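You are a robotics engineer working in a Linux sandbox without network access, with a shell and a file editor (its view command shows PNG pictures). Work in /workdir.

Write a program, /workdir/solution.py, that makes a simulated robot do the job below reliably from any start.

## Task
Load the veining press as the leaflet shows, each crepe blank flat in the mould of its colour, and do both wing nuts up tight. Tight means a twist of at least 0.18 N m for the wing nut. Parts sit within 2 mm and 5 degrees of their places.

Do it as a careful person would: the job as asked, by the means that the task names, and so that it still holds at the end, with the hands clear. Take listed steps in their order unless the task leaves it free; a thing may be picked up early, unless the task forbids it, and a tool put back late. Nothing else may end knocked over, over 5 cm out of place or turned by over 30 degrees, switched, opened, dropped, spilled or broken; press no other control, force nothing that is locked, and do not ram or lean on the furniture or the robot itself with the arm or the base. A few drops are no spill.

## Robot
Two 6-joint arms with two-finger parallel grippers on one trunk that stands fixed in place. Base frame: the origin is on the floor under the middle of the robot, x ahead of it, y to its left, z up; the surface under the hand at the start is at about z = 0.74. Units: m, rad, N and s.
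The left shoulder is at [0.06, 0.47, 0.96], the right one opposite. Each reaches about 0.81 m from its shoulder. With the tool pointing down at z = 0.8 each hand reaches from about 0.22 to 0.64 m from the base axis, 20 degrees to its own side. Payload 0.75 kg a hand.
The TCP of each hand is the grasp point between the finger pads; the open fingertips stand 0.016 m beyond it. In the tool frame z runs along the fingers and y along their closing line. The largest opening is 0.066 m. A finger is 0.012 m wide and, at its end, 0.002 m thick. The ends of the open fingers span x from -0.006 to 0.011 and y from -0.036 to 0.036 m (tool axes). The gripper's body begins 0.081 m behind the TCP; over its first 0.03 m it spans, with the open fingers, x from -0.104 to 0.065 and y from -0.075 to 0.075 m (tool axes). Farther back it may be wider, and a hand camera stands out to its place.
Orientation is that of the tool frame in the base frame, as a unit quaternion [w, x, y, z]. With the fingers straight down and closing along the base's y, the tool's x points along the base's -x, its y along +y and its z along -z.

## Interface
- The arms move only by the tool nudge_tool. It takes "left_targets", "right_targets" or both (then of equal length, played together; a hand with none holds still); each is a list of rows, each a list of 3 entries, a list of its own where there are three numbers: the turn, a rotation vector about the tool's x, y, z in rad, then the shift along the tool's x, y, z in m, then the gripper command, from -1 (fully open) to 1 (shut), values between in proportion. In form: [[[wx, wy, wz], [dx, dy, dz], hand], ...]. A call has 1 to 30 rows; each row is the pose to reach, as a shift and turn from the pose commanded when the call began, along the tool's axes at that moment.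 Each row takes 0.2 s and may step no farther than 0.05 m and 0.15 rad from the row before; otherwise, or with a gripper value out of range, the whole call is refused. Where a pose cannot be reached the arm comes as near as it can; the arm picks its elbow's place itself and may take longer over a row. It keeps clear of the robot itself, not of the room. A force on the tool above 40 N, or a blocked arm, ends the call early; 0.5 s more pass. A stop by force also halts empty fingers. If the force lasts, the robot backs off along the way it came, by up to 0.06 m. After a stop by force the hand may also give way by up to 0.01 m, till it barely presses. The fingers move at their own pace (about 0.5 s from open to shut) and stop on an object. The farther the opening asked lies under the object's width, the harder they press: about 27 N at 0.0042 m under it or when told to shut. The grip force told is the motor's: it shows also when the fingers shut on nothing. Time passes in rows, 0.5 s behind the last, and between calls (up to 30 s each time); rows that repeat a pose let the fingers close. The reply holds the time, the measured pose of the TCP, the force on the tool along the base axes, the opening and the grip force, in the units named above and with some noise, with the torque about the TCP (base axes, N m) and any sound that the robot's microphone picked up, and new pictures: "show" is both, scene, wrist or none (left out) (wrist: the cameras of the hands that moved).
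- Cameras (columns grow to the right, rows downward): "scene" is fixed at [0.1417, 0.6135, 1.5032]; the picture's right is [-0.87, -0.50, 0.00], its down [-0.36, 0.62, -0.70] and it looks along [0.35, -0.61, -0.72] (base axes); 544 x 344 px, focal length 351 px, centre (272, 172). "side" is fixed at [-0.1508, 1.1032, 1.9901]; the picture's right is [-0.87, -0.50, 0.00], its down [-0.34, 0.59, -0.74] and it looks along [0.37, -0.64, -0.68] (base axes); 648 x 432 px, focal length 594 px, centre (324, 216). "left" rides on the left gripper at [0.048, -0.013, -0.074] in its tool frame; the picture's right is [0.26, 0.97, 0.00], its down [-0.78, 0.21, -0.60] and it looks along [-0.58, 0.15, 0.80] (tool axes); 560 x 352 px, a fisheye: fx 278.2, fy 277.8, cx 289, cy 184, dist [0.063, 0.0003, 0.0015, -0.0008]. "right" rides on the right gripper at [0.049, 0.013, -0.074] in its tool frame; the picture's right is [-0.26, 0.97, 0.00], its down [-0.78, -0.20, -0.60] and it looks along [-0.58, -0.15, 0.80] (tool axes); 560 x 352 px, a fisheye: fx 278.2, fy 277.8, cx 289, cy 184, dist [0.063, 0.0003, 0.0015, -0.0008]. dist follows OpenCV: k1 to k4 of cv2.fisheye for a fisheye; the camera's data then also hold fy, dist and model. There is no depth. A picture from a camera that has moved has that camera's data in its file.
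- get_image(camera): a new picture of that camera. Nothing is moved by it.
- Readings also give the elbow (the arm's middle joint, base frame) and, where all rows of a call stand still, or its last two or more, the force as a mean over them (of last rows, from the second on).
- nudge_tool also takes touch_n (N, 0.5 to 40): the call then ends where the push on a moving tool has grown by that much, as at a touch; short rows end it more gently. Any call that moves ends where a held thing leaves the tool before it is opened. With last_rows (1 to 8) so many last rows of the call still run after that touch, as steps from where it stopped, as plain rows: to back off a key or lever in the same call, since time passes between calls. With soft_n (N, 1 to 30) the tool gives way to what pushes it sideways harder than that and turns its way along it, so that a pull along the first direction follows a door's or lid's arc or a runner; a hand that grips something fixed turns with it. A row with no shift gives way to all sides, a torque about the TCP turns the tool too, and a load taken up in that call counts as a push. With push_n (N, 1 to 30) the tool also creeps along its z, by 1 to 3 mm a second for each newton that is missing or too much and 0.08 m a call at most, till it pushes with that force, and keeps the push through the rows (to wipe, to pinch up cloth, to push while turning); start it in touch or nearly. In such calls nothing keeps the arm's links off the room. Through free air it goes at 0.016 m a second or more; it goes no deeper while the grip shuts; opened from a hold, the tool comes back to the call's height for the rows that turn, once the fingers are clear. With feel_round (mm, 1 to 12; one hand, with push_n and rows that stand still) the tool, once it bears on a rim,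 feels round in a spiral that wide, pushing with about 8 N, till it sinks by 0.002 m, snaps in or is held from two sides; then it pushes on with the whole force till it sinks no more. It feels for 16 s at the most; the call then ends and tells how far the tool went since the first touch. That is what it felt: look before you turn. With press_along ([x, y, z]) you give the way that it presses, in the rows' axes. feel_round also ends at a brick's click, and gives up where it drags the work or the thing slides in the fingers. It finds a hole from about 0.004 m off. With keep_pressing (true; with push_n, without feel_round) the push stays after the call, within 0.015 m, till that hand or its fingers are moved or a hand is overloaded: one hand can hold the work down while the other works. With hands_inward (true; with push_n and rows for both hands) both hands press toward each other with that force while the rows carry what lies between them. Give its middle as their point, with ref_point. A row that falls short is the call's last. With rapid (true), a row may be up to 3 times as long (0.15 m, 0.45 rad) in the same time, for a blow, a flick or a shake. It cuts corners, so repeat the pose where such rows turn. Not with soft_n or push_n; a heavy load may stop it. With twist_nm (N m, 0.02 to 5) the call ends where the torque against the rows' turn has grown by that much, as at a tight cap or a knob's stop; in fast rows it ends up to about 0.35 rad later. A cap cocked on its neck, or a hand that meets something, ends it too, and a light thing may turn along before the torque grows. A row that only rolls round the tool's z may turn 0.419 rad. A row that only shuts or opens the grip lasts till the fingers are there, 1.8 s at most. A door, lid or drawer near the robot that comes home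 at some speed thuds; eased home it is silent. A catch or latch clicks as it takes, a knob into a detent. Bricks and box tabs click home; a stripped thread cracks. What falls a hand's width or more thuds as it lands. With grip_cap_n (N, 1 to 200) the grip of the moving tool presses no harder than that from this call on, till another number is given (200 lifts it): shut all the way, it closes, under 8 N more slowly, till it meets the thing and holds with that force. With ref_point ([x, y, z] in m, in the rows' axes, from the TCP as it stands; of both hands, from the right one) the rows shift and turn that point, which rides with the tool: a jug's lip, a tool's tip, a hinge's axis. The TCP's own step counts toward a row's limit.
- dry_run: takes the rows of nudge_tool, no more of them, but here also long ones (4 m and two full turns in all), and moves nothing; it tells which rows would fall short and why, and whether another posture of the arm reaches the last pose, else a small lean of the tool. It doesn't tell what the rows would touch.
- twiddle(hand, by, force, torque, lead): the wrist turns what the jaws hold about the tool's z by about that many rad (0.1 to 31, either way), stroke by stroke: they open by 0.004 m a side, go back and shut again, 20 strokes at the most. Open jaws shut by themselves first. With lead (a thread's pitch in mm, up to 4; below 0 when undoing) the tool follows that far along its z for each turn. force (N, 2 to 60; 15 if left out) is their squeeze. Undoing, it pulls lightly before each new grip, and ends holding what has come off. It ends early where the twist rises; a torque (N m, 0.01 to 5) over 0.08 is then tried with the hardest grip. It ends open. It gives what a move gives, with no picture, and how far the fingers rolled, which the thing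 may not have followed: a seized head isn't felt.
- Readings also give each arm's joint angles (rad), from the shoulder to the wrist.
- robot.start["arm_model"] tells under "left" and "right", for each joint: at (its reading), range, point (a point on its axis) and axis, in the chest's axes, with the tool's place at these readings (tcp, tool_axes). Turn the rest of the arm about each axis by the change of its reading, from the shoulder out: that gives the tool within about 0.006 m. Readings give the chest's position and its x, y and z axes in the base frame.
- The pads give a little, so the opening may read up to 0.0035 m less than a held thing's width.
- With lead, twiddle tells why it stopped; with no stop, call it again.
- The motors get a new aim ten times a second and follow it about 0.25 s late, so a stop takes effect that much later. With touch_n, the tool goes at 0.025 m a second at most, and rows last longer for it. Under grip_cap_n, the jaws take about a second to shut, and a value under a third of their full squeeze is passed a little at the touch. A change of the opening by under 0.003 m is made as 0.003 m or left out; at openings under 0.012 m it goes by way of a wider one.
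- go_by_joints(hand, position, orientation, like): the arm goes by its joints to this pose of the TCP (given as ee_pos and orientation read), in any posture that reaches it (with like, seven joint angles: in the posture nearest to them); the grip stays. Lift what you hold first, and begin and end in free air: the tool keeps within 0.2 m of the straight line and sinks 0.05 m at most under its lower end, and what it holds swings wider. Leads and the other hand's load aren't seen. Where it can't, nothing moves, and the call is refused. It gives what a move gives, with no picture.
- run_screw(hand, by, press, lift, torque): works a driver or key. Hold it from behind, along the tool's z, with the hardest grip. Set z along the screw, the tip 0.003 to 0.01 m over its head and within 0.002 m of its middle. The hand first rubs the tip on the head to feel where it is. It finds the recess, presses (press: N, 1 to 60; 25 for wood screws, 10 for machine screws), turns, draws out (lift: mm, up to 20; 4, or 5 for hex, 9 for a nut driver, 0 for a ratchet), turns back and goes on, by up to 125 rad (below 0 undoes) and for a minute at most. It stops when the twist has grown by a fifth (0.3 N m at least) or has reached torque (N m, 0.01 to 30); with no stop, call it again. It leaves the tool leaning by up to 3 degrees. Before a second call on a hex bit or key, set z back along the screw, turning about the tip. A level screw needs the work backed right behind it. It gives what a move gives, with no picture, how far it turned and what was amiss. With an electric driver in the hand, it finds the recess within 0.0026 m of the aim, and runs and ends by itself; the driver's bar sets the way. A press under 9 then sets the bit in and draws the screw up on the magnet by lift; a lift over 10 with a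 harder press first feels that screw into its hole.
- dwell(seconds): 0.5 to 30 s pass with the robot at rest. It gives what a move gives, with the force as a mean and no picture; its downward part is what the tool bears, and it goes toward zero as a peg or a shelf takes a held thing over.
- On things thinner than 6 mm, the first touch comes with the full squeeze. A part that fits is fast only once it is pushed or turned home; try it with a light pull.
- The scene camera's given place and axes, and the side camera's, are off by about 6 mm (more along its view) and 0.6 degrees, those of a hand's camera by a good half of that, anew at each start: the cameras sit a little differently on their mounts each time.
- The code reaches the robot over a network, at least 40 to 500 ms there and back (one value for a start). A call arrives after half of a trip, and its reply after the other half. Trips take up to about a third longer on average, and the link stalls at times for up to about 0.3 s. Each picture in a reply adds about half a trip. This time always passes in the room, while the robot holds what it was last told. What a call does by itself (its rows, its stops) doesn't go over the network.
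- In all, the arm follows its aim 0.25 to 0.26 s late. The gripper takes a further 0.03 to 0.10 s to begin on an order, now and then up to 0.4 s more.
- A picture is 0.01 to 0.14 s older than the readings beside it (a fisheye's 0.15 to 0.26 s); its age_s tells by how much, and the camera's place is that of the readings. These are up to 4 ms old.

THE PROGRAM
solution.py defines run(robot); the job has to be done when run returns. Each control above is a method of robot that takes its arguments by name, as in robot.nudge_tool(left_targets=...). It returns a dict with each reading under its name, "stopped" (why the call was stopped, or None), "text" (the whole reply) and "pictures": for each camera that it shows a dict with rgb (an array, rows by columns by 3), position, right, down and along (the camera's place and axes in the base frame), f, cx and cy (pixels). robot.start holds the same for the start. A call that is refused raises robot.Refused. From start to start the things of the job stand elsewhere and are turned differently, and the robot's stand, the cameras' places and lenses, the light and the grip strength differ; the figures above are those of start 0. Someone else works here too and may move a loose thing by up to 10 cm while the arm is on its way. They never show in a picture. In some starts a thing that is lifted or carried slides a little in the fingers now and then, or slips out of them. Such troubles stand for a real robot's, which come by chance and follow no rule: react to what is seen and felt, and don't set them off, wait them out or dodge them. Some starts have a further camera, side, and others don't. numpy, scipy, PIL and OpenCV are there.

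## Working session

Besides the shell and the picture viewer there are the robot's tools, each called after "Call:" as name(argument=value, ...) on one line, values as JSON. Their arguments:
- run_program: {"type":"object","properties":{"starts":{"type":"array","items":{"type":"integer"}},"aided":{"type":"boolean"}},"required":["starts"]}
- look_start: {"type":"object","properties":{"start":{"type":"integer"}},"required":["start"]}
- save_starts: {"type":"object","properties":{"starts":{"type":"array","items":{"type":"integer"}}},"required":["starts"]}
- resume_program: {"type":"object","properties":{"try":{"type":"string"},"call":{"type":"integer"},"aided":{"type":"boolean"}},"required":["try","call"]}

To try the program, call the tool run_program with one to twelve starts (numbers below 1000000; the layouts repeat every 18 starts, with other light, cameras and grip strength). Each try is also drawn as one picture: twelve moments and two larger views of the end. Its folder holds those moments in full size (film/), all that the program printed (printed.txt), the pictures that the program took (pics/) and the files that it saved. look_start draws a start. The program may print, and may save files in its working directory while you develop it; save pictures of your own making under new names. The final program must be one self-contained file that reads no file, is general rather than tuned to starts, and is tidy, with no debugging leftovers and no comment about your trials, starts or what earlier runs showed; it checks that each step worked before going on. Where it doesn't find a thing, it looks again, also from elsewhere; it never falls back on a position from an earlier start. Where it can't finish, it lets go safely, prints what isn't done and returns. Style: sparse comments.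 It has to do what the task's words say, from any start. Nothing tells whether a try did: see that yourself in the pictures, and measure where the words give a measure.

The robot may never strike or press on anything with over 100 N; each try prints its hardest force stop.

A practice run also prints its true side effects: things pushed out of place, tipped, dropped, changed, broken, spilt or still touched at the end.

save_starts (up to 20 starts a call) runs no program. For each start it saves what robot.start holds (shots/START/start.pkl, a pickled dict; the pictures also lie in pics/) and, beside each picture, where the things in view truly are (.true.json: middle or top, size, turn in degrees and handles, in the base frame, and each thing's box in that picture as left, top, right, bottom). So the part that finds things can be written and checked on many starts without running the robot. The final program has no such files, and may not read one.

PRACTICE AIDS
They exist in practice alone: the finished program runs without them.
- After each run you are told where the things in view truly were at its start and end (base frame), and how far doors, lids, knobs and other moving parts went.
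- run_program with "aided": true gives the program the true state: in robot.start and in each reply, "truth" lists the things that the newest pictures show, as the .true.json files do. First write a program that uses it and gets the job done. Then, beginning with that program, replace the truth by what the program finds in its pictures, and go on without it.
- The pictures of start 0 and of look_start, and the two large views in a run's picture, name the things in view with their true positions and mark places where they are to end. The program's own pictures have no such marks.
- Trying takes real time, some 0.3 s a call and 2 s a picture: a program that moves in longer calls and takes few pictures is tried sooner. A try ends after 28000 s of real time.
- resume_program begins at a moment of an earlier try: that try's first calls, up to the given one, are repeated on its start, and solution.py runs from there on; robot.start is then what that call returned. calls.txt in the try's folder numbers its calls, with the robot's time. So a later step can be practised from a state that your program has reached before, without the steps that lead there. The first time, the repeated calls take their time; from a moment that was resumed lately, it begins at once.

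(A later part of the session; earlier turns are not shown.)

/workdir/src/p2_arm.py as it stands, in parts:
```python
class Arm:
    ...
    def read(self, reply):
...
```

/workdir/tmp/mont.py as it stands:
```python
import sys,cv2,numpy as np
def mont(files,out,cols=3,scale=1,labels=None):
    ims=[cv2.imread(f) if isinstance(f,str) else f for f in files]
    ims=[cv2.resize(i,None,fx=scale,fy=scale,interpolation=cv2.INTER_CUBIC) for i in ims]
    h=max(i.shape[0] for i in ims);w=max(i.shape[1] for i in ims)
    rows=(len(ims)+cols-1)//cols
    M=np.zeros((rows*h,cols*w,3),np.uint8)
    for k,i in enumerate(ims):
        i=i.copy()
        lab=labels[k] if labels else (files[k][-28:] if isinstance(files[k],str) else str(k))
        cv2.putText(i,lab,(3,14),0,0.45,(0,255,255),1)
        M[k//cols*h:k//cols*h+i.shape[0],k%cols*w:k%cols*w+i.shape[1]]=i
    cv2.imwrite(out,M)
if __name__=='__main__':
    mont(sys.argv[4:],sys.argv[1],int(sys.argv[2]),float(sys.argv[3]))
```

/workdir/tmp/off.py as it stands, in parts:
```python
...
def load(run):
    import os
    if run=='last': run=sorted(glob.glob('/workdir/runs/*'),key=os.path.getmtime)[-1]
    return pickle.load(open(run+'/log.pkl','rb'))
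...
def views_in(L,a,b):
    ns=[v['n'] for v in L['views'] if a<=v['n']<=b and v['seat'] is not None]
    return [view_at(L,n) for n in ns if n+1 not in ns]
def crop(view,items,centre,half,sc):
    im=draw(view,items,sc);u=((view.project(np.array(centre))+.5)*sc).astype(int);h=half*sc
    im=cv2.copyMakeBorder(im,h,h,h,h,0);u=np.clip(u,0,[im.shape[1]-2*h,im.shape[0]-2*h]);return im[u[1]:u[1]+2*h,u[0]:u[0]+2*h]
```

Call:
run_program(starts=[18,19,20,25,26,29,30,31])

```text
start 18: the program ran to its end; ended at 2707 s after 1392 calls; force stops 0; side effects: none; picture: runs/072_start18/film.png
truly, at the start (base frame, m): veining press base middle [0.572, 0.012, 0.788], turned 27.0 degrees; leaf mould middle [0.555, 0.334, 0.773], turned -81.0 degrees; wired leaf blank middle [0.673, -0.246, 0.767], turned -100.0 degrees; petal mould middle [0.405, 0.311, 0.773], turned -81.0 degrees; wired petal blank middle [0.609, -0.234, 0.767], turned -100.0 degrees; cover mould middle [0.63, 0.346, 0.773], turned -81.0 degrees; pressure plate middle [0.48, 0.323, 0.773], turned -81.0 degrees; thick washer middle [0.487, -0.151, 0.767], turned -100.0 degrees; thick washer middle [0.466, -0.27, 0.767], turned -100.0 degrees; wing nut middle [0.637, -0.146, 0.766], turned -91.0 degrees; wing nut middle [0.546, -0.324, 0.766], turned 115.0 degrees; blank board middle [0.575, -0.228, 0.755], turned -100.0 degrees
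truly, at the end (base frame, m): veining press base middle [0.307, -0.012, 0.788], turned -5.0 degrees; leaf mould middle [0.307, -0.012, 0.769], turned 176.0 degrees; wired leaf blank middle [0.307, -0.011, 0.773], turned -4.0 degrees; petal mould middle [0.306, -0.012, 0.783], turned 176.0 degrees; wired petal blank middle [0.306, -0.012, 0.787], turned -5.0 degrees; cover mould middle [0.306, -0.012, 0.797], turned 176.0 degrees; pressure plate middle [0.306, -0.013, 0.811], turned 176.0 degrees; thick washer middle [0.373, -0.018, 0.819], turned 47.0 degrees; wing nut middle [0.241, -0.007, 0.831], turned 8.0 degrees; wing nut middle [0.373, -0.018, 0.831], turned 70.0 degrees; blue linen napkin middle [0.527, -0.51, 0.76], its own corners [[0.515, -0.512, 0.741], [0.455, -0.566, 0.741], [0.544, -0.542, 0.787], [0.643, -0.487, 0.741]], 16% lying open; mould board middle [0.517, 0.329, 0.753], turned -81.0 degrees; blank board middle [0.57, -0.224, 0.755], turned -104.0 degrees; yellow t-shirt middle [0.568, 0.668, 0.775], its own corners (two of the hem, then the upper outer ends) [[0.628, 0.693, 0.741], [0.577, 0.646, 0.741], [0.464, 0.68, 0.742], [0.544, 0.708, 0.741]], the middle of its top edge [0.552, 0.689, 0.817], 17% lying open
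Trouble: the wing nut was not found
Done.

start 19: the program ran to its end; ended at 2612 s after 1440 calls; force stops 0; side effects: none; picture: runs/072_start19/film.png
truly, at the start (base frame, m): veining press base middle [0.535, 0.102, 0.788], turned -11.0 degrees; leaf mould middle [0.564, 0.377, 0.773], turned -86.0 degrees; wired leaf blank middle [0.682, -0.205, 0.767], turned -90.0 degrees; petal mould middle [0.413, 0.366, 0.773], turned -86.0 degrees; wired petal blank middle [0.617, -0.205, 0.767], turned -90.0 degrees; cover mould middle [0.64, 0.383, 0.773], turned -86.0 degrees; pressure plate middle [0.488, 0.371, 0.773], turned -86.0 degrees; thick washer middle [0.481, -0.146, 0.767], turned -90.0 degrees; thick washer middle [0.482, -0.266, 0.767], turned -90.0 degrees; wing nut middle [0.532, -0.089, 0.75], turned 25.0 degrees; wing nut middle [0.51, -0.302, 0.766], turned -11.0 degrees; blank board middle [0.582, -0.205, 0.755], turned -90.0 degrees; mould board middle [0.526, 0.374, 0.753], turned -86.0 degrees; blue linen napkin middle [0.527, -0.51, 0.76], its own corners [[0.514, -0.512, 0.741], [0.455, -0.566, 0.741], [0.544, -0.542, 0.787], [0.643, -0.487, 0.741]], 16% lying open
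truly, at the end (base frame, m): veining press base middle [0.302, -0.026, 0.788], turned -29.0 degrees; leaf mould middle [0.302, -0.025, 0.769], turned 151.0 degrees; wired leaf blank middle [0.303, -0.026, 0.773], turned -29.0 degrees; petal mould middle [0.302, -0.026, 0.783], turned 151.0 degrees; wired petal blank middle [0.302, -0.026, 0.787], turned -29.0 degrees; cover mould middle [0.302, -0.026, 0.797], turned 151.0 degrees; pressure plate middle [0.301, -0.026, 0.811], turned 151.0 degrees; thick washer middle [0.244, 0.005, 0.819], turned 67.0 degrees; thick washer middle [0.359, -0.058, 0.819], turned 23.0 degrees; wing nut middle [0.36, -0.058, 0.831], turned 161.0 degrees; wing nut middle [0.244, 0.006, 0.831], turned 0.0 degrees; mould board middle [0.526, 0.374, 0.753], turned -86.0 degrees; blue linen napkin middle [0.527, -0.51, 0.76], its own corners [[0.514, -0.512, 0.741], [0.455, -0.566, 0.741], [0.544, -0.542, 0.787], [0.643, -0.487, 0.741]], 16% lying open; blank board middle [0.576, -0.204, 0.755], turned -93.0 degrees; yellow t-shirt middle [0.568, 0.668, 0.775], its own corners (two of the hem, then the upper outer ends) [[0.628, 0.693, 0.741], [0.578, 0.646, 0.741], [0.464, 0.68, 0.742], [0.544, 0.708, 0.741]], the middle of its top edge [0.553, 0.689, 0.817], 17% lying open
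Trouble: the leaf mould is not in the fingers as it was
Trouble: the leaf mould can't be reached as it lies
Trouble: the right arm was stopped on its way
Trouble: the right arm was stopped on its way
Trouble: the fingers missed the wing nut
Done.

start 20: the program ran to its end; ended at 2169 s after 1162 calls; force stops 0; side effects: none; picture: runs/072_start20/film.png
truly, at the start (base frame, m): veining press base middle [0.496, -0.047, 0.788], turned 35.0 degrees; leaf mould middle [0.598, 0.229, 0.773], turned -87.0 degrees; wired leaf blank middle [0.677, -0.269, 0.767], turned -88.0 degrees; petal mould middle [0.446, 0.221, 0.773], turned -87.0 degrees; wired petal blank middle [0.612, -0.271, 0.767], turned -88.0 degrees; cover mould middle [0.674, 0.233, 0.773], turned -87.0 degrees; pressure plate middle [0.522, 0.225, 0.773], turned -87.0 degrees; thick washer middle [0.474, -0.217, 0.767], turned -88.0 degrees; thick washer middle [0.479, -0.337, 0.767], turned -88.0 degrees; wing nut middle [0.693, -0.333, 0.766], turned -175.0 degrees; wing nut middle [0.541, -0.394, 0.75], turned -179.0 degrees; mould board middle [0.56, 0.227, 0.753], turned -87.0 degrees; blank board middle [0.577, -0.273, 0.755], turned -88.0 degrees
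truly, at the end (base frame, m): veining press base middle [0.305, -0.028, 0.788], turned -16.0 degrees; leaf mould middle [0.305, -0.028, 0.769], turned 165.0 degrees; wired leaf blank middle [0.305, -0.029, 0.773], turned -15.0 degrees; petal mould middle [0.305, -0.028, 0.783], turned 165.0 degrees; wired petal blank middle [0.305, -0.028, 0.787], turned -16.0 degrees; cover mould middle [0.305, -0.027, 0.797], turned 164.0 degrees; pressure plate middle [0.305, -0.027, 0.811], turned 164.0 degrees; thick washer middle [0.242, -0.011, 0.819], turned 62.0 degrees; thick washer middle [0.369, -0.046, 0.819], turned 62.0 degrees; wing nut middle [0.369, -0.046, 0.831], turned -4.0 degrees; wing nut middle [0.242, -0.01, 0.831], turned -6.0 degrees; blue linen napkin middle [0.527, -0.56, 0.76], its own corners [[0.515, -0.562, 0.741], [0.455, -0.616, 0.741], [0.544, -0.592, 0.787], [0.643, -0.537, 0.741]], 16% lying open; blank board middle [0.572, -0.269, 0.755], turned -93.0 degrees; yellow t-shirt middle [0.568, 0.618, 0.775], its own corners (two of the hem, then the upper outer ends) [[0.628, 0.643, 0.741], [0.577, 0.596, 0.741], [0.464, 0.63, 0.742], [0.544, 0.658, 0.741]], the middle of its top edge [0.552, 0.639, 0.817], 17% lying open; mould board middle [0.56, 0.227, 0.753], turned -87.0 degrees
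Trouble: the cover mould is not in the fingers as it was
Done.

start 25: the program ran to its end; ended at 3477 s after 1463 calls; force stops 0; side effects: none; picture: runs/072_start25/film.png
truly, at the start (base frame, m): veining press base middle [0.591, 0.035, 0.788], turned -55.0 degrees; leaf mould middle [0.567, 0.282, 0.773], turned -84.0 degrees; wired leaf blank middle [0.691, -0.347, 0.767], turned -90.0 degrees; petal mould middle [0.416, 0.266, 0.773], turned -84.0 degrees; wired petal blank middle [0.626, -0.347, 0.767], turned -90.0 degrees; cover mould middle [0.643, 0.29, 0.773], turned -84.0 degrees; pressure plate middle [0.492, 0.274, 0.773], turned -84.0 degrees; thick washer middle [0.491, -0.287, 0.767], turned -90.0 degrees; thick washer middle [0.491, -0.407, 0.767], turned -90.0 degrees; wing nut middle [0.608, -0.166, 0.748], turned -178.0 degrees; wing nut middle [0.511, -0.357, 0.766], turned 68.0 degrees; blank board middle [0.591, -0.347, 0.755], turned -90.0 degrees; mould board middle [0.529, 0.278, 0.753], turned -84.0 degrees
truly, at the end (base frame, m): veining press base middle [0.313, -0.014, 0.788], turned -28.0 degrees; leaf mould middle [0.313, -0.015, 0.769], turned 152.0 degrees; wired leaf blank middle [0.313, -0.015, 0.773], turned 152.0 degrees; petal mould middle [0.313, -0.014, 0.783], turned 152.0 degrees; wired petal blank middle [0.416, -0.044, 0.755], turned 63.0 degrees; cover mould middle [0.643, 0.29, 0.773], turned -84.0 degrees; pressure plate middle [0.492, 0.274, 0.773], turned -84.0 degrees; thick washer middle [0.489, -0.282, 0.767], turned -92.0 degrees; thick washer middle [0.483, -0.4, 0.767], turned -93.0 degrees; wing nut middle [0.608, -0.166, 0.748], turned -178.0 degrees; wing nut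 middle [0.507, -0.349, 0.766], turned 65.0 degrees; mould board middle [0.529, 0.278, 0.753], turned -84.0 degrees; yellow t-shirt middle [0.568, 0.568, 0.775], its own corners (two of the hem, then the upper outer ends) [[0.628, 0.593, 0.741], [0.578, 0.546, 0.741], [0.464, 0.58, 0.742], [0.544, 0.608, 0.741]], the middle of its top edge [0.553, 0.589, 0.817], 17% lying open; blank board middle [0.586, -0.346, 0.755], turned -93.0 degrees; blue linen napkin middle [0.527, -0.61, 0.76], its own corners [[0.514, -0.612, 0.741], [0.455, -0.666, 0.741], [0.544, -0.642, 0.787], [0.643, -0.587, 0.741]], 16% lying open
Trouble: the right arm does not reach
Trouble: the right arm was stopped on its way
Trouble: the petal blank was not found
Trouble: the petal blank was not found
Trouble: the petal blank was not found
Trouble: the petal blank was not found
Trouble: the petal blank was not found
Trouble: the petal blank was not found
Trouble: the petal blank was not found
Trouble: the petal blank was not found
Trouble: the petal blank was not found
Trouble: the petal blank was not found
Trouble: the petal blank was not found
Not done: petal blank, cover mould, pressure plate, first washer, second washer, first wing nut, second wing nut, check of the first wing nut

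start 26: the program ran to its end; ended at 2487 s after 1294 calls; force stops 0; side effects: none; picture: runs/072_start26/film.png
truly, at the start (base frame, m): veining press base middle [0.581, 0.029, 0.788], turned 179.0 degrees; leaf mould middle [0.557, 0.275, 0.773], turned -78.0 degrees; wired leaf blank middle [0.676, -0.292, 0.767], turned -84.0 degrees; petal mould middle [0.408, 0.244, 0.773], turned -78.0 degrees; wired petal blank middle [0.612, -0.298, 0.767], turned -84.0 degrees; cover mould middle [0.631, 0.291, 0.773], turned -78.0 degrees; pressure plate middle [0.482, 0.26, 0.773], turned -78.0 degrees; thick washer middle [0.472, -0.251, 0.767], turned -84.0 degrees; thick washer middle [0.483, -0.371, 0.767], turned -84.0 degrees; wing nut middle [0.714, -0.369, 0.766], turned -135.0 degrees; wing nut middle [0.55, -0.407, 0.766], turned -66.0 degrees; blank board middle [0.577, -0.301, 0.755], turned -84.0 degrees; mould board middle [0.519, 0.267, 0.753], turned -78.0 degrees; blue linen napkin middle [0.527, -0.61, 0.76], its own corners [[0.514, -0.612, 0.741], [0.455, -0.666, 0.741], [0.544, -0.642, 0.787], [0.643, -0.587, 0.741]], 16% lying open
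truly, at the end (base frame, m): veining press base middle [0.318, 0.001, 0.788], turned 158.0 degrees; leaf mould middle [0.318, 0.0, 0.769], turned 158.0 degrees; wired leaf blank middle [0.318, 0.001, 0.773], turned -23.0 degrees; petal mould middle [0.318, 0.001, 0.783], turned 158.0 degrees; wired petal blank middle [0.318, 0.001, 0.787], turned -22.0 degrees; cover mould middle [0.318, 0.001, 0.797], turned 158.0 degrees; pressure plate middle [0.317, 0.0, 0.811], turned 158.0 degrees; thick washer middle [0.257, 0.025, 0.819], turned 70.0 degrees; thick washer middle [0.379, -0.024, 0.819], turned 55.0 degrees; wing nut middle [0.379, -0.025, 0.831], turned -158.0 degrees; wing nut middle [0.257, 0.026, 0.831], turned 164.0 degrees; mould board middle [0.519, 0.267, 0.753], turned -78.0 degrees; blank board middle [0.573, -0.301, 0.755], turned -86.0 degrees; blue linen napkin middle [0.527, -0.61, 0.76], its own corners [[0.514, -0.612, 0.741], [0.455, -0.666, 0.741], [0.544, -0.642, 0.787], [0.643, -0.587, 0.741]], 16% lying open; yellow t-shirt middle [0.568, 0.568, 0.775], its own corners (two of the hem, then the upper outer ends) [[0.628, 0.593, 0.741], [0.578, 0.546, 0.741], [0.464, 0.58, 0.742], [0.544, 0.608, 0.741]], the middle of its top edge [0.553, 0.589, 0.817], 17% lying open
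Trouble: the petal blank is not under the fingers
Trouble: the wing nut is not in the fingers as it was
Done.

start 29: the program ran to its end; ended at 2144 s after 1232 calls; force stops 0; side effects: none; picture: runs/072_start29/film.png
truly, at the start (base frame, m): veining press base middle [0.529, -0.037, 0.788], turned 9.0 degrees; leaf mould middle [0.593, 0.286, 0.773], turned -89.0 degrees; wired leaf blank middle [0.674, -0.351, 0.767], turned -99.0 degrees; petal mould middle [0.441, 0.284, 0.773], turned -89.0 degrees; wired petal blank middle [0.61, -0.341, 0.767], turned -99.0 degrees; cover mould middle [0.669, 0.287, 0.773], turned -89.0 degrees; pressure plate middle [0.517, 0.285, 0.773], turned -89.0 degrees; thick washer middle [0.487, -0.26, 0.767], turned -99.0 degrees; thick washer middle [0.467, -0.379, 0.767], turned -99.0 degrees; wing nut middle [0.596, -0.434, 0.766], turned 122.0 degrees; wing nut middle [0.518, -0.328, 0.766], turned 93.0 degrees; yellow t-shirt middle [0.568, 0.568, 0.775], its own corners (two of the hem, then the upper outer ends) [[0.628, 0.593, 0.741], [0.578, 0.546, 0.741], [0.464, 0.58, 0.742], [0.544, 0.608, 0.741]], the middle of its top edge [0.553, 0.589, 0.817], 17% lying open; blank board middle [0.576, -0.335, 0.755], turned -99.0 degrees; mould board middle [0.555, 0.286, 0.753], turned -89.0 degrees
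truly, at the end (base frame, m): veining press base middle [0.315, -0.016, 0.788], turned -28.0 degrees; leaf mould middle [0.315, -0.014, 0.769], turned 152.0 degrees; wired leaf blank middle [0.315, -0.014, 0.773], turned 152.0 degrees; petal mould middle [0.314, -0.015, 0.783], turned 152.0 degrees; wired petal blank middle [0.314, -0.015, 0.787], turned 151.0 degrees; cover mould middle [0.315, -0.015, 0.797], turned 152.0 degrees; pressure plate middle [0.315, -0.015, 0.811], turned 152.0 degrees; thick washer middle [0.257, 0.016, 0.819], turned 44.0 degrees; thick washer middle [0.373, -0.047, 0.819], turned 79.0 degrees; wing nut middle [0.373, -0.047, 0.831], turned -25.0 degrees; wing nut middle [0.257, 0.016, 0.831], turned -66.0 degrees; mould board middle [0.555, 0.286, 0.753], turned -89.0 degrees; blank board middle [0.569, -0.337, 0.755], turned -98.0 degrees; yellow t-shirt middle [0.568, 0.568, 0.775], its own corners (two of the hem, then the upper outer ends) [[0.628, 0.593, 0.741], [0.578, 0.546, 0.741], [0.464, 0.58, 0.742], [0.544, 0.608, 0.741]], the middle of its top edge [0.553, 0.589, 0.817], 17% lying open; blue linen napkin middle [0.527, -0.61, 0.76], its own corners [[0.514, -0.612, 0.741], [0.455, -0.666, 0.741], [0.544, -0.642, 0.787], [0.643, -0.587, 0.741]], 16% lying open
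Done.

start 30: the program ran to its end; ended at 2608 s after 1176 calls; force stops 0; side effects: none; picture: runs/072_start30/film.png
truly, at the start (base frame, m): veining press base middle [0.602, -0.088, 0.788], turned 11.0 degrees; leaf mould middle [0.556, 0.261, 0.773], turned -117.0 degrees; wired leaf blank middle [0.681, -0.296, 0.767], turned -89.0 degrees; petal mould middle [0.42, 0.329, 0.773], turned -117.0 degrees; wired petal blank middle [0.616, -0.297, 0.767], turned -89.0 degrees; cover mould middle [0.624, 0.227, 0.773], turned -117.0 degrees; pressure plate middle [0.488, 0.295, 0.773], turned -117.0 degrees; thick washer middle [0.48, -0.238, 0.767], turned -89.0 degrees; thick washer middle [0.482, -0.358, 0.767], turned -89.0 degrees; wing nut middle [0.575, -0.22, 0.766], turned 158.0 degrees; wing nut middle [0.542, -0.318, 0.766], turned -102.0 degrees; blank board middle [0.581, -0.297, 0.755], turned -89.0 degrees; blue linen napkin middle [0.527, -0.61, 0.76], its own corners [[0.514, -0.612, 0.741], [0.455, -0.666, 0.741], [0.544, -0.642, 0.787], [0.643, -0.587, 0.741]], 16% lying open; mould board middle [0.522, 0.278, 0.753], turned -117.0 degrees
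truly, at the end (base frame, m): veining press base middle [0.312, -0.02, 0.788], turned -13.0 degrees; leaf mould middle [0.312, -0.02, 0.769], turned 167.0 degrees; wired leaf blank middle [0.313, -0.021, 0.773], turned -12.0 degrees; petal mould middle [0.312, -0.02, 0.783], turned 167.0 degrees; wired petal blank middle [0.312, -0.021, 0.787], turned -13.0 degrees; cover mould middle [0.312, -0.02, 0.797], turned 168.0 degrees; pressure plate middle [0.313, -0.021, 0.811], turned 167.0 degrees; thick washer middle [0.248, -0.006, 0.819], turned 65.0 degrees; thick washer middle [0.376, -0.035, 0.819], turned 65.0 degrees; wing nut middle [0.377, -0.034, 0.831], turned -2.0 degrees; wing nut middle [0.248, -0.006, 0.831], turned -9.0 degrees; mould board middle [0.522, 0.278, 0.753], turned -117.0 degrees; blank board middle [0.577, -0.296, 0.755], turned -90.0 degrees; yellow t-shirt middle [0.568, 0.568, 0.775], its own corners (two of the hem, then the upper outer ends) [[0.628, 0.593, 0.741], [0.578, 0.546, 0.741], [0.464, 0.58, 0.742], [0.544, 0.608, 0.741]], the middle of its top edge [0.553, 0.589, 0.817], 17% lying open; blue linen napkin middle [0.527, -0.61, 0.76], its own corners [[0.514, -0.612, 0.741], [0.455, -0.666, 0.741], [0.544, -0.642, 0.787], [0.643, -0.587, 0.741]], 16% lying open
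Trouble: the fingers missed the leaf blank
Trouble: the leaf blank can't be reached as it lies
Trouble: the leaf blank can't be reached as it lies
Done.

start 31: the program ran to its end; ended at 2280 s after 1280 calls; force stops 0; side effects: none; picture: runs/072_start31/film.png
truly, at the start (base frame, m): veining press base middle [0.551, 0.013, 0.788], turned 16.0 degrees; leaf mould middle [0.552, 0.257, 0.773], turned -109.0 degrees; wired leaf blank middle [0.686, -0.343, 0.767], turned -92.0 degrees; petal mould middle [0.409, 0.306, 0.773], turned -109.0 degrees; wired petal blank middle [0.621, -0.34, 0.767], turned -92.0 degrees; cover mould middle [0.624, 0.232, 0.773], turned -109.0 degrees; pressure plate middle [0.48, 0.282, 0.773], turned -109.0 degrees; thick washer middle [0.488, -0.276, 0.767], turned -92.0 degrees; thick washer middle [0.484, -0.396, 0.767], turned -92.0 degrees; wing nut middle [0.612, -0.428, 0.766], turned 155.0 degrees; wing nut middle [0.561, -0.333, 0.766], turned 82.0 degrees; blank board middle [0.586, -0.339, 0.755], turned -92.0 degrees; blue linen napkin middle [0.527, -0.61, 0.76], its own corners [[0.514, -0.612, 0.741], [0.455, -0.666, 0.741], [0.544, -0.642, 0.787], [0.643, -0.587, 0.741]], 16% lying open; mould board middle [0.516, 0.269, 0.753], turned -109.0 degrees
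truly, at the end (base frame, m): veining press base middle [0.315, -0.009, 0.788], turned -18.0 degrees; leaf mould middle [0.315, -0.008, 0.769], turned 162.0 degrees; wired leaf blank middle [0.315, -0.008, 0.773], turned -18.0 degrees; petal mould middle [0.315, -0.008, 0.783], turned 162.0 degrees; wired petal blank middle [0.315, -0.009, 0.787], turned -19.0 degrees; cover mould middle [0.315, -0.009, 0.797], turned 162.0 degrees; pressure plate middle [0.315, -0.009, 0.811], turned 162.0 degrees; thick washer middle [0.253, 0.012, 0.819], turned 61.0 degrees; thick washer middle [0.378, -0.029, 0.819], turned 39.0 degrees; wing nut middle [0.378, -0.029, 0.831], turned -31.0 degrees; wing nut middle [0.253, 0.012, 0.831], turned -17.0 degrees; mould board middle [0.516, 0.269, 0.753], turned -109.0 degrees; blank board middle [0.583, -0.338, 0.755], turned -94.0 degrees; yellow t-shirt middle [0.568, 0.568, 0.775], its own corners (two of the hem, then the upper outer ends) [[0.628, 0.593, 0.741], [0.578, 0.546, 0.741], [0.464, 0.58, 0.742], [0.544, 0.608, 0.741]], the middle of its top edge [0.553, 0.589, 0.817], 17% lying open; blue linen napkin middle [0.527, -0.61, 0.76], its own corners [[0.514, -0.612, 0.741], [0.455, -0.666, 0.741], [0.544, -0.642, 0.787], [0.643, -0.587, 0.741]], 16% lying open
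Trouble: a wing nut has tipped in the fingers
Trouble: a wing nut has tipped in the fingers
Done.
```

```bash
cd /workdir; grep -n -A45 '== stack_plate_petal_mould' runs/072_start25/dbg.txt | cut -c1-200
```

```text
77:1259 #598 == stack_plate_petal_mould OK
78-1276 #604 measure right petal blank -> (574.4 -362.8 766.4 yaw -96.6 tilt 2.9 roll 1)
79-1276 #604 pick right petal blank at (574.4 -362.8 766.4 yaw -96.6 tilt 2.9 roll 1) toolz [ 0.04 -0.03 -1.  ] tooly [ 0.99 -0.11  0.04] seat [ 0.  0. 14.]
80-1291 #613    held petal blank m 0.80 moved [ 0.91  0.19 -0.9  -1.49 -0.78  0.32]
81-1291 #613    picked open 29.7 vs plan [ 0.79  0.07 -0.19 -1.46 -0.9   0.29]
82-1304 #617   STOP right stopped in row 9 (right hand): the held thing left the tool; the commanded pose is now the measured one
83-1304 #618 measure right petal mould TROUBLE the right arm was stopped on its way
84-1304 #618 !! TROUBLE the right arm was stopped on its way
85-1310 #622 recover right -> None
86-1321 #627 measure right petal blank -> (404.4 -40.8 763.6 yaw 82.1 tilt 1.0 roll -0)
87-1321 #627 shove petal blank right toolz [-0.19  0.1  -0.98] by [ 10.07 -92.39   0.  ]
88-1364 #642 measure right petal blank -> None
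89-1435 #670 find right petal blank TROUBLE the petal blank was not found
90-1453 #676 measure left petal blank -> None
91-1523 #703 find left petal blank TROUBLE the petal blank was not found
92-1523 #703 !! TROUBLE the petal blank was not found
93-1528 #706 recover left -> None
94-1540 #711 measure right petal blank -> None
95-1576 #725 measure right petal blank -> None
96-1589 #730 measure right petal blank -> None
97-1633 #749 measure right petal blank -> None
98-1646 #754 measure right petal blank -> None
99-1663 #760 find right petal blank TROUBLE the petal blank was not found
100-1685 #768 measure left petal blank -> None
101-1755 #794 find left petal blank TROUBLE the petal blank was not found
102-1755 #794 !! TROUBLE the petal blank was not found
103-1760 #797 recover left -> None
104-1775 #803 measure right petal blank -> None
105-1844 #830 find right petal blank TROUBLE the petal blank was not found
106-1866 #838 measure left petal blank -> None
107-1939 #865 find left petal blank TROUBLE the petal blank was not found
108-1939 #865 !! TROUBLE the petal blank was not found
109-1944 #868 recover left -> None
110-1957 #873 measure right petal blank -> None
111-2028 #900 find right petal blank TROUBLE the petal blank was not found
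112-2048 #907 measure left petal blank -> None
113-2115 #933 find left petal blank TROUBLE the petal blank was not found
114-2115 #933 !! TROUBLE the petal blank was not found
115-2120 #936 recover left -> None
116-2134 #941 measure right petal blank -> None
117-2199 #967 find right petal blank TROUBLE the petal blank was not found
118-2223 #976 measure left petal blank -> None
119-2291 #1002 find left petal blank TROUBLE the petal blank was not found
120-2291 #1002 !! TROUBLE the petal blank was not found
121-2295 #1005 recover left -> None
122-2307 #1010 measure right petal blank -> None
```

View /workdir/runs/072_start25/film.png

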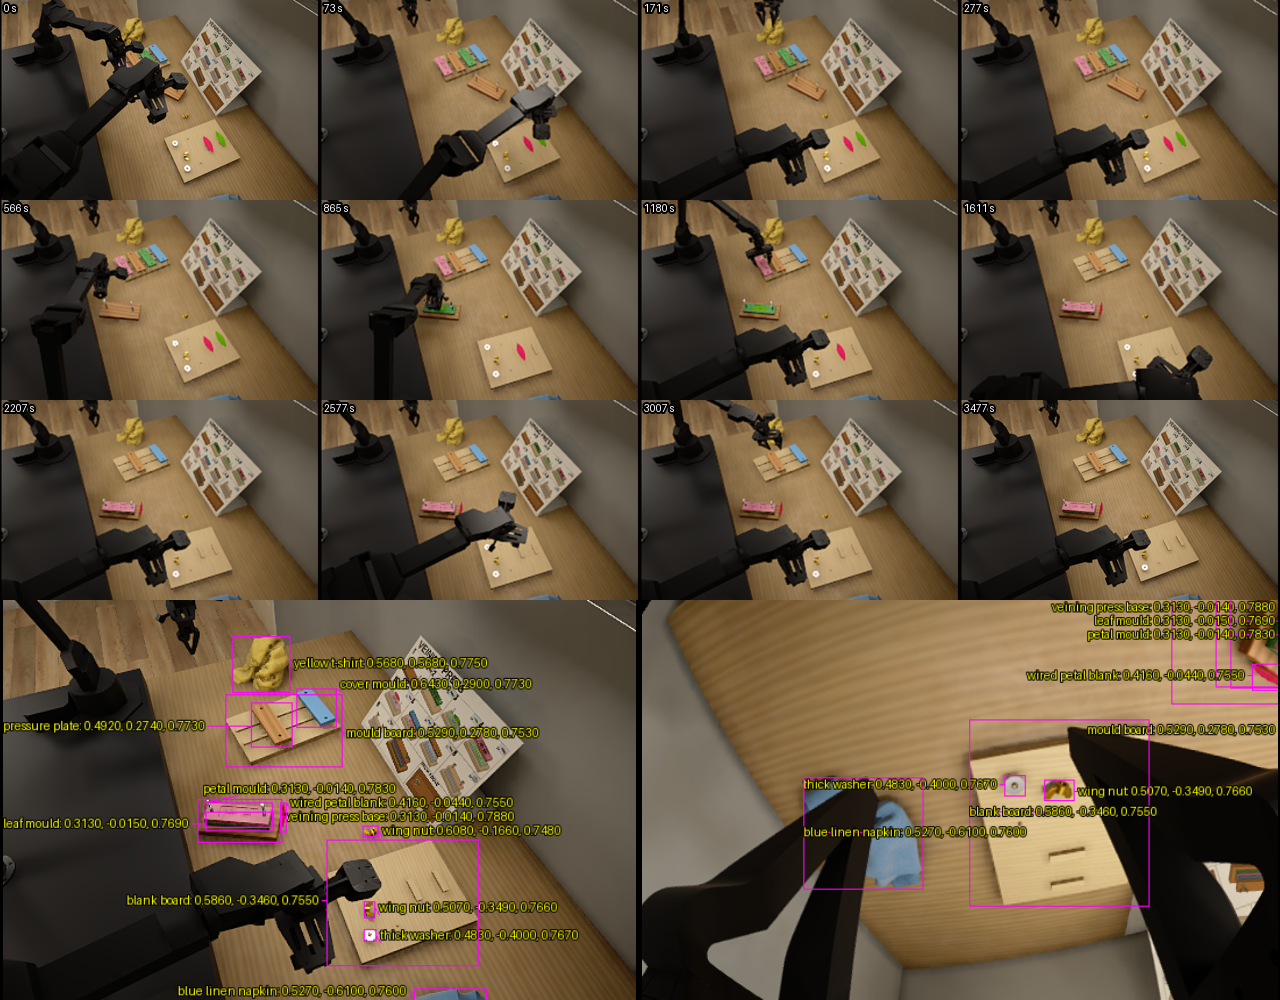

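```bash
cd /workdir; cat tmp/off.py; ls runs/072_start25 | head -30; ls runs/072_start25/pics | sed -n 1,5p; ls runs/072_start25/pics | grep -E '^0?(62[3-9]|63[0-9]|64[0-9])_' | grep png
```

```text
import pickle,sys,time,glob
sys.path.insert(0,'/workdir/tmp')
from mont import mont
for f in sorted(glob.glob('/workdir/src/p[0-4]*.py')): exec(compile(open(f).read(),f,'exec'))
np.set_printoptions(precision=2,suppress=True,linewidth=200)
def err(a,b): return np.r_[(a[:3,3]-b[:3,3])*1e3,np.degrees(rotvec(a@inverse(b)))]
class R:
    def __init__(s,start): s.start=start
def draw(view,items=(),sc=1,mask=False):
    im=np.clip(view.image[...,::-1]*170,0,255).astype(np.uint8)
    if mask: im[view.clear<0.5]=(80,0,80)
    im=cv2.resize(im,None,fx=sc,fy=sc,interpolation=cv2.INTER_CUBIC)
    for shape,pose in items:
        E=shape.edges(apply(inverse(pose),view.place()[:3,3]))
        for u in view.project(apply(pose,E[:,:3])):
            x,y=np.round((u+.5)*sc-.5).astype(int)
            if 0<=x<im.shape[1] and 0<=y<im.shape[0]: im[y,x]=(0,0,255) if shape.colour not in('magenta',) else (255,255,0)
    return im
class FakeArm(Arm):
    def __init__(s,d,errors=None):
        s.side=d['side'];s.sign=1 if s.side=='left' else -1;s.shoulder=np.array([0.06,0.47*s.sign,0.96]);s.errors=d['errors'] if errors is None else errors
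        s.errors=np.pad(s.errors,(0,21-len(s.errors)))
        s.seat=d['seat'];s.table_tones=d['tones'];s.opening=d['opening']
        s.q=d['q'] if 'q' in d else solve_joints(s.shoulder,camera_of(d['pic'])@inverse(s.seat))
def load(run):
    import os
    if run=='last': run=sorted(glob.glob('/workdir/runs/*'),key=os.path.getmtime)[-1]
    return pickle.load(open(run+'/log.pkl','rb'))
def view_at(L,n,side=None,errors=None):
    d=[v for v in L['views'] if v['n']<=n and v['seat'] is not None and side in(None,v['side'])][-1]
    if np.ndim(d['pic']['rgb'])<3: d=dict(d,pic=dict(d['pic'],rgb=cv2.imdecode(d['pic']['rgb'],1)))
    v=View(d['pic'],FakeArm(d,errors));v.n=d['n'];v.opening=d['opening'];return v
def views_in(L,a,b):
    ns=[v['n'] for v in L['views'] if a<=v['n']<=b and v['seat'] is not None]
    return [view_at(L,n) for n in ns if n+1 not in ns]
def crop(view,items,centre,half,sc):
    im=draw(view,items,sc);u=((view.project(np.array(centre))+.5)*sc).astype(int);h=half*sc
    im=cv2.copyMakeBorder(im,h,h,h,h,0);u=np.clip(u,0,[im.shape[1]-2*h,im.shape[0]-2*h]);return im[u[1]:u[1]+2*h,u[0]:u[0]+2*h]
bring_board.pkl
bring_press.pkl
calls.txt
dbg.txt
film
film.png
join_arms.pkl
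lay_blank_leaf_blank.pkl
lay_blank_petal_blank.pkl
log.pkl
note_nuts.pkl
pics
printed.txt
return_board.pkl
solution.py
stack_plate_leaf_mould.pkl
stack_plate_petal_mould.pkl
survey_left.pkl
survey_right.pkl
withdraw.pkl
000_left.json
000_left.png
000_right.json
000_right.png
000_scene.json
624_left.png
626_left.png
627_left.png
642_left.png
649_left.png
```

```bash
cd /workdir; for s in 19 30; do echo "--- $s"; grep -n -B6 -A8 -E '!!' runs/072_start$s/dbg.txt | cut -c1-170 | head -90; done
```

```text
--- 19
42- 674 #275 measure right blank board -> (507.0 -243.5 740.0 yaw -96.8 tilt 0.0 roll 0)
43- 682 #279 measure right blank board -> (507.0 -243.5 740.0 yaw -96.8 tilt 0.0 roll 0)
44- 682 #279 == bring_board OK
45- 693 #285 measure left leaf mould -> (562.2 377.6 765.5 yaw 94.6 tilt 0.9 roll -0)
46- 693 #285 pick left leaf mould at (562.2 377.6 765.5 yaw 94.6 tilt 0.9 roll -0) toolz [-0.01 -0.1  -0.99] tooly [-1.   -0.08  0.02] seat [ 0.3   0.   13.01]
47- 708 #293   STOP left stopped in row 5 (left hand): the held thing left the tool; the commanded pose is now the measured one
48: 708 #294 !! TROUBLE the leaf mould is not in the fingers as it was
49- 714 #298 recover left -> None
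50- 726 #304 measure left leaf mould -> (555.4 416.6 735.4 yaw 94.5 tilt 2.1 roll -2)
51: 726 #304 !! TROUBLE the leaf mould can't be reached as it lies
52- 743 #307 recover left -> None
53- 753 #312 measure left leaf mould -> None
54- 764 #319 measure left leaf mould -> (557.1 378.6 765.9 yaw 94.8 tilt 0.7 roll -0)
55- 764 #319 find left leaf mould -> (557.1 378.6 765.9 yaw 94.8 tilt 0.7 roll -0)
56- 764 #319 pick left leaf mould at (557.1 378.6 765.9 yaw 94.8 tilt 0.7 roll -0) toolz [-0.   -0.1  -0.99] tooly [-1.   -0.08  0.01] seat [ 0.3   0.   13.01]
57- 777 #328    picked open 49.3 vs plan [-0.46 -0.09  0.07  0.48 -0.35  0.11]
58- 790 #334 locate_press left (310.4 -10.9 740.0 yaw 155.7 tilt 0.0 roll 0) moved [-0.45 -2.15 -0.05] strain -0.018
59- 798 #338    hover miss 0.32
--
126-1501 #772 pick right wing nut at (426.5 -321.0 766.7 yaw -23.4 tilt 90.0 roll 16) toolz [ 0.18 -0.08 -0.98] tooly [-0.4  -0.92  0.  ] seat [ 0.35 -6.   16.  ]
127-1518 #782    held wing nut m 0.83 moved [ 1.83 -0.16  3.09 -2.38 -5.38  1.02]
128-1518 #782    picked open 10.7 vs plan [ 1.11  0.32  3.49 -2.73 -5.84  1.14]
129-1520 #783   STOP right stopped in row 8 (right hand): the held thing left the tool; the commanded pose is now the measured one
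130-1521 #784 measure right pressure plate TROUBLE the right arm was stopped on its way
131-1521 #784 put_aside right TROUBLE the right arm was stopped on its way
132:1521 #784 !! TROUBLE the right arm was stopped on its way
133-1526 #788 recover right -> None
134-1542 #795 measure right wing nut -> None
135-1560 #803 measure right wing nut -> (400.6 -184.5 766.2 yaw -29.4 tilt 90.0 roll 18)
136-1560 #803 find right wing nut -> (400.6 -184.5 766.2 yaw -29.4 tilt 90.0 roll 18)
137-1560 #803 pick right wing nut at (400.6 -184.5 766.2 yaw -29.4 tilt 90.0 roll 18) toolz [ 0.33 -0.02 -0.94] tooly [-0.48 -0.86 -0.15] seat [-0.22 -5.93 16.86]
138-1578 #816    held wing nut m 0.64 moved [-0.31  0.02  0.    0.    0.   -7.29]
139-1578 #816    picked open 12.2 vs plan [-0.51  1.49 -0.34 -0.88  0.33 -6.57]
140-1587 #820 measure right pressure plate -> (310.6 -8.0 804.0 yaw 155.7 tilt 0.0 roll -0)
--
176-1975 #1071 measure right wing nut -> (532.2 -86.9 739.6 yaw -154.1 tilt 0.0 roll -0)
177-1975 #1071 pick right wing nut at (532.2 -86.9 739.6 yaw -154.1 tilt 0.0 roll -0) toolz [ 0.09  0.04 -1.  ] tooly [-0.44  0.9  -0.  ] seat [ 1.1   0.   18.97]
178-1992 #1081    picked open 15.4 vs plan [-1.77 -0.12 -0.63 -0.18 -0.31 -0.04]
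179-1996 #1082   STOP right stopped in row 7 (right hand): the held thing left the tool; the commanded pose is now the measured one
180-1997 #1083 measure right pressure plate TROUBLE the right arm was stopped on its way
181-1997 #1083 put_aside right TROUBLE the right arm was stopped on its way
182:1997 #1083 !! TROUBLE the right arm was stopped on its way
183-2002 #1087 recover right -> None
184-2022 #1095 measure right wing nut -> (435.6 -21.9 747.9 yaw -109.7 tilt 90.0 roll 18)
185-2022 #1095 pick right wing nut at (435.6 -21.9 747.9 yaw -109.7 tilt 90.0 roll 18) toolz [-0.12  0.09 -0.99] tooly [-0.79  0.59  0.15] seat [-0.52 -5.67 15.14]
186:2054 #1117 !! TROUBLE the fingers missed the wing nut
187-2057 #1120 recover right -> None
188-2076 #1129 measure right wing nut -> (434.9 -20.4 747.9 yaw -104.6 tilt 90.0 roll 17)
189-2076 #1129 pick right wing nut at (434.9 -20.4 747.9 yaw -104.6 tilt 90.0 roll 17) toolz [-0.32  0.31 -0.9 ] tooly [ 0.76 -0.47 -0.44] seat [ 0.35  5.16 13.7 ]
190-2109 #1146    held wing nut m 0.66 moved [-1.39 -0.12 -1.64  0.74 16.9  -1.43]
191-2109 #1146    picked open 11.0 vs plan [-0.    0.27 -2.23  0.74 16.38 -0.96]
192-2119 #1149    held wing nut m 0.87 moved [ -1.24  -0.37   1.18  -0.62 -10.21   0.82]
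193-2122 #1151 measure right pressure plate -> (304.6 -13.7 804.0 yaw 158.7 tilt 0.0 roll 0)
194-2122 #1151 locate_top right (304.6 -13.7 740.0 yaw 158.7 tilt 0.0 roll 0) moved [-1.59  2.65  3.  ] strain -0.018
--- 30
34- 642 #236 locate_press left (319.8 -14.3 740.0 yaw 165.3 tilt 0.0 roll 0) moved [-0.54 -1.47  0.13] strain -0.005
35- 661 #247    hover miss 0.35
36- 691 #260 measure left leaf mould -> (319.4 -13.6 761.9 yaw -14.8 tilt 0.1 roll 0)
37- 691 #260 == stack_plate_leaf_mould OK
38- 710 #266 measure right leaf blank -> (629.6 -328.6 766.7 yaw -94.8 tilt 0.5 roll 0)
39- 710 #266 pick right leaf blank at (629.6 -328.6 766.7 yaw -94.8 tilt 0.5 roll 0) toolz [ 0.01 -0.01 -1.  ] tooly [ 1.   -0.08  0.01] seat [ 0.  0. 14.]
40: 741 #279 !! TROUBLE the fingers missed the leaf blank
41- 745 #282 recover right -> None
42- 755 #287 measure right leaf blank -> (637.9 -337.1 750.3 yaw -95.3 tilt 14.7 roll 10)
43: 755 #287 !! TROUBLE the leaf blank can't be reached as it lies
44- 764 #290 recover right -> None
45- 776 #295 measure right leaf blank -> (639.3 -330.1 760.5 yaw -95.1 tilt 23.3 roll 2)
46- 776 #295 shove leaf blank right toolz [ 0.02  0.07 -1.  ] by [-40.99 -77.69   0.  ]
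47- 818 #313 measure right leaf blank -> None
48- 833 #320 measure right leaf blank -> (643.5 -372.2 742.2 yaw -100.1 tilt 18.2 roll 9)
49- 833 #320 find right leaf blank -> (643.5 -372.2 742.2 yaw -100.1 tilt 18.2 roll 9)
50: 833 #320 !! TROUBLE the leaf blank can't be reached as it lies
51- 841 #323 recover right -> None
52- 853 #328 measure right leaf blank -> None
53- 873 #336 measure right leaf blank -> (635.8 -341.6 761.8 yaw -91.5 tilt 9.5 roll -4)
54- 873 #336 find right leaf blank -> (635.8 -341.6 761.8 yaw -91.5 tilt 9.5 roll -4)
55- 873 #336 shove leaf blank right toolz [ 0.07 -0.1  -0.99] by [-37.01 -83.58   0.  ]
56- 920 #355 measure right leaf blank -> None
57- 937 #363 measure right leaf blank -> (620.7 -353.4 766.5 yaw -53.3 tilt 13.9 roll -9)
58- 937 #363 find right leaf blank -> (620.7 -353.4 766.5 yaw -53.3 tilt 13.9 roll -9)
```

```bash
cd /workdir; cat tmp/mont.py; sed -n 58,75p runs/072_start30/dbg.txt | cut -c1-170; python3 - <<'E'
exec(open('/workdir/tmp/off.py').read())
L=load('runs/072_start25')
vs=views_in(L,623,642)
print([v.n for v in vs])
mont([crop(v,[],(0.405,-0.04,0.76),80,2) for v in vs],'tmp/a.png') if 0 else None
ims=[crop(v,[],(0.405,-0.04,0.76),80,2) for v in vs]
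L=load('runs/072_start30')
vs=views_in(L,262,340)
print([v.n for v in vs])
ims+=[crop(v,[],(0.632,-0.33,0.765),80,2) for v in vs][:12]
while len(ims)%4: ims.append(0*ims[0])
cv2.imwrite('tmp/a.png',np.vstack([np.hstack(ims[k:k+4]) for k in range(0,len(ims),4)]))
E
```

```text
import sys,cv2,numpy as np
def mont(files,out,cols=3,scale=1,labels=None):
    ims=[cv2.imread(f) if isinstance(f,str) else f for f in files]
    ims=[cv2.resize(i,None,fx=scale,fy=scale,interpolation=cv2.INTER_CUBIC) for i in ims]
    h=max(i.shape[0] for i in ims);w=max(i.shape[1] for i in ims)
    rows=(len(ims)+cols-1)//cols
    M=np.zeros((rows*h,cols*w,3),np.uint8)
    for k,i in enumerate(ims):
        i=i.copy()
        lab=labels[k] if labels else (files[k][-28:] if isinstance(files[k],str) else str(k))
        cv2.putText(i,lab,(3,14),0,0.45,(0,255,255),1)
        M[k//cols*h:k//cols*h+i.shape[0],k%cols*w:k%cols*w+i.shape[1]]=i
    cv2.imwrite(out,M)
if __name__=='__main__':
    mont(sys.argv[4:],sys.argv[1],int(sys.argv[2]),float(sys.argv[3]))
 937 #363 find right leaf blank -> (620.7 -353.4 766.5 yaw -53.3 tilt 13.9 roll -9)
 937 #363 pick right leaf blank at (620.7 -353.4 766.5 yaw -53.3 tilt 13.9 roll -9) toolz [ 0.05  0.24 -0.97] tooly [0.81 0.57 0.17] seat [ 0.  0. 14.]
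 956 #372    held leaf blank m 0.89 moved [ 1.28 -1.74  0.46 -1.13 -3.07 -0.05]
 956 #372    picked open 29.6 vs plan [ 0.38 -0.39  0.46 -1.82 -3.16  0.09]
 961 #374    held leaf blank m 0.82 moved [ 0.07  0.52 -1.73 -0.13  3.28 -0.09]
 966 #376 measure right leaf mould -> (320.1 -12.4 762.0 yaw 165.2 tilt 0.0 roll -0)
 966 #376 locate_top right (320.1 -12.4 740.0 yaw 165.2 tilt 0.0 roll -0) moved [ 0.27  1.85 -0.03] strain -0.003
1007 #396 in_mould (320.1 -12.4 772.3 yaw -14.8 tilt 0.0 roll 0) [ 0.42 -0.5   0.22 -0.7   0.22  0.31] play [ 0.2  -0.24 -0.  ]
1007 #396 == lay_blank_leaf_blank OK
1026 #401 measure left petal mould -> (427.0 323.7 766.0 yaw 62.6 tilt 0.1 roll 0)
1026 #401 pick left petal mould at (427.0 323.7 766.0 yaw 62.6 tilt 0.1 roll 0) toolz [-0.05 -0.09 -1.  ] tooly [-0.89  0.46 -0.  ] seat [ 0.3   0.   13.01]
1041 #410    held petal mould m 0.97 moved [ 0.64 -0.99 -0.56  0.47 -0.02 -0.28]
1041 #410    picked open 49.2 vs plan [ 1.23  0.04 -0.    0.13  0.01  0.04]
1048 #412    held petal mould m 0.90 moved [-1.1   0.22  0.33 -0.04  0.21  0.  ]
1056 #415 locate_press left (319.7 -13.8 740.0 yaw 165.0 tilt 0.0 roll 0) moved [-0.4  -1.42 -0.22] strain -0.005
1080 #430    hover miss 0.65
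1108 #443 measure left petal mould -> (319.2 -13.9 776.2 yaw -15.2 tilt 0.0 roll 0)
1108 #443 == stack_plate_petal_mould OK
[623, 625, 627, 638, 640, 642]
[263, 266, 269, 283, 285, 287, 291, 293, 295, 309, 311, 313, 315, 317, 320, 324, 326, 328, 330, 332, 334, 336]
```

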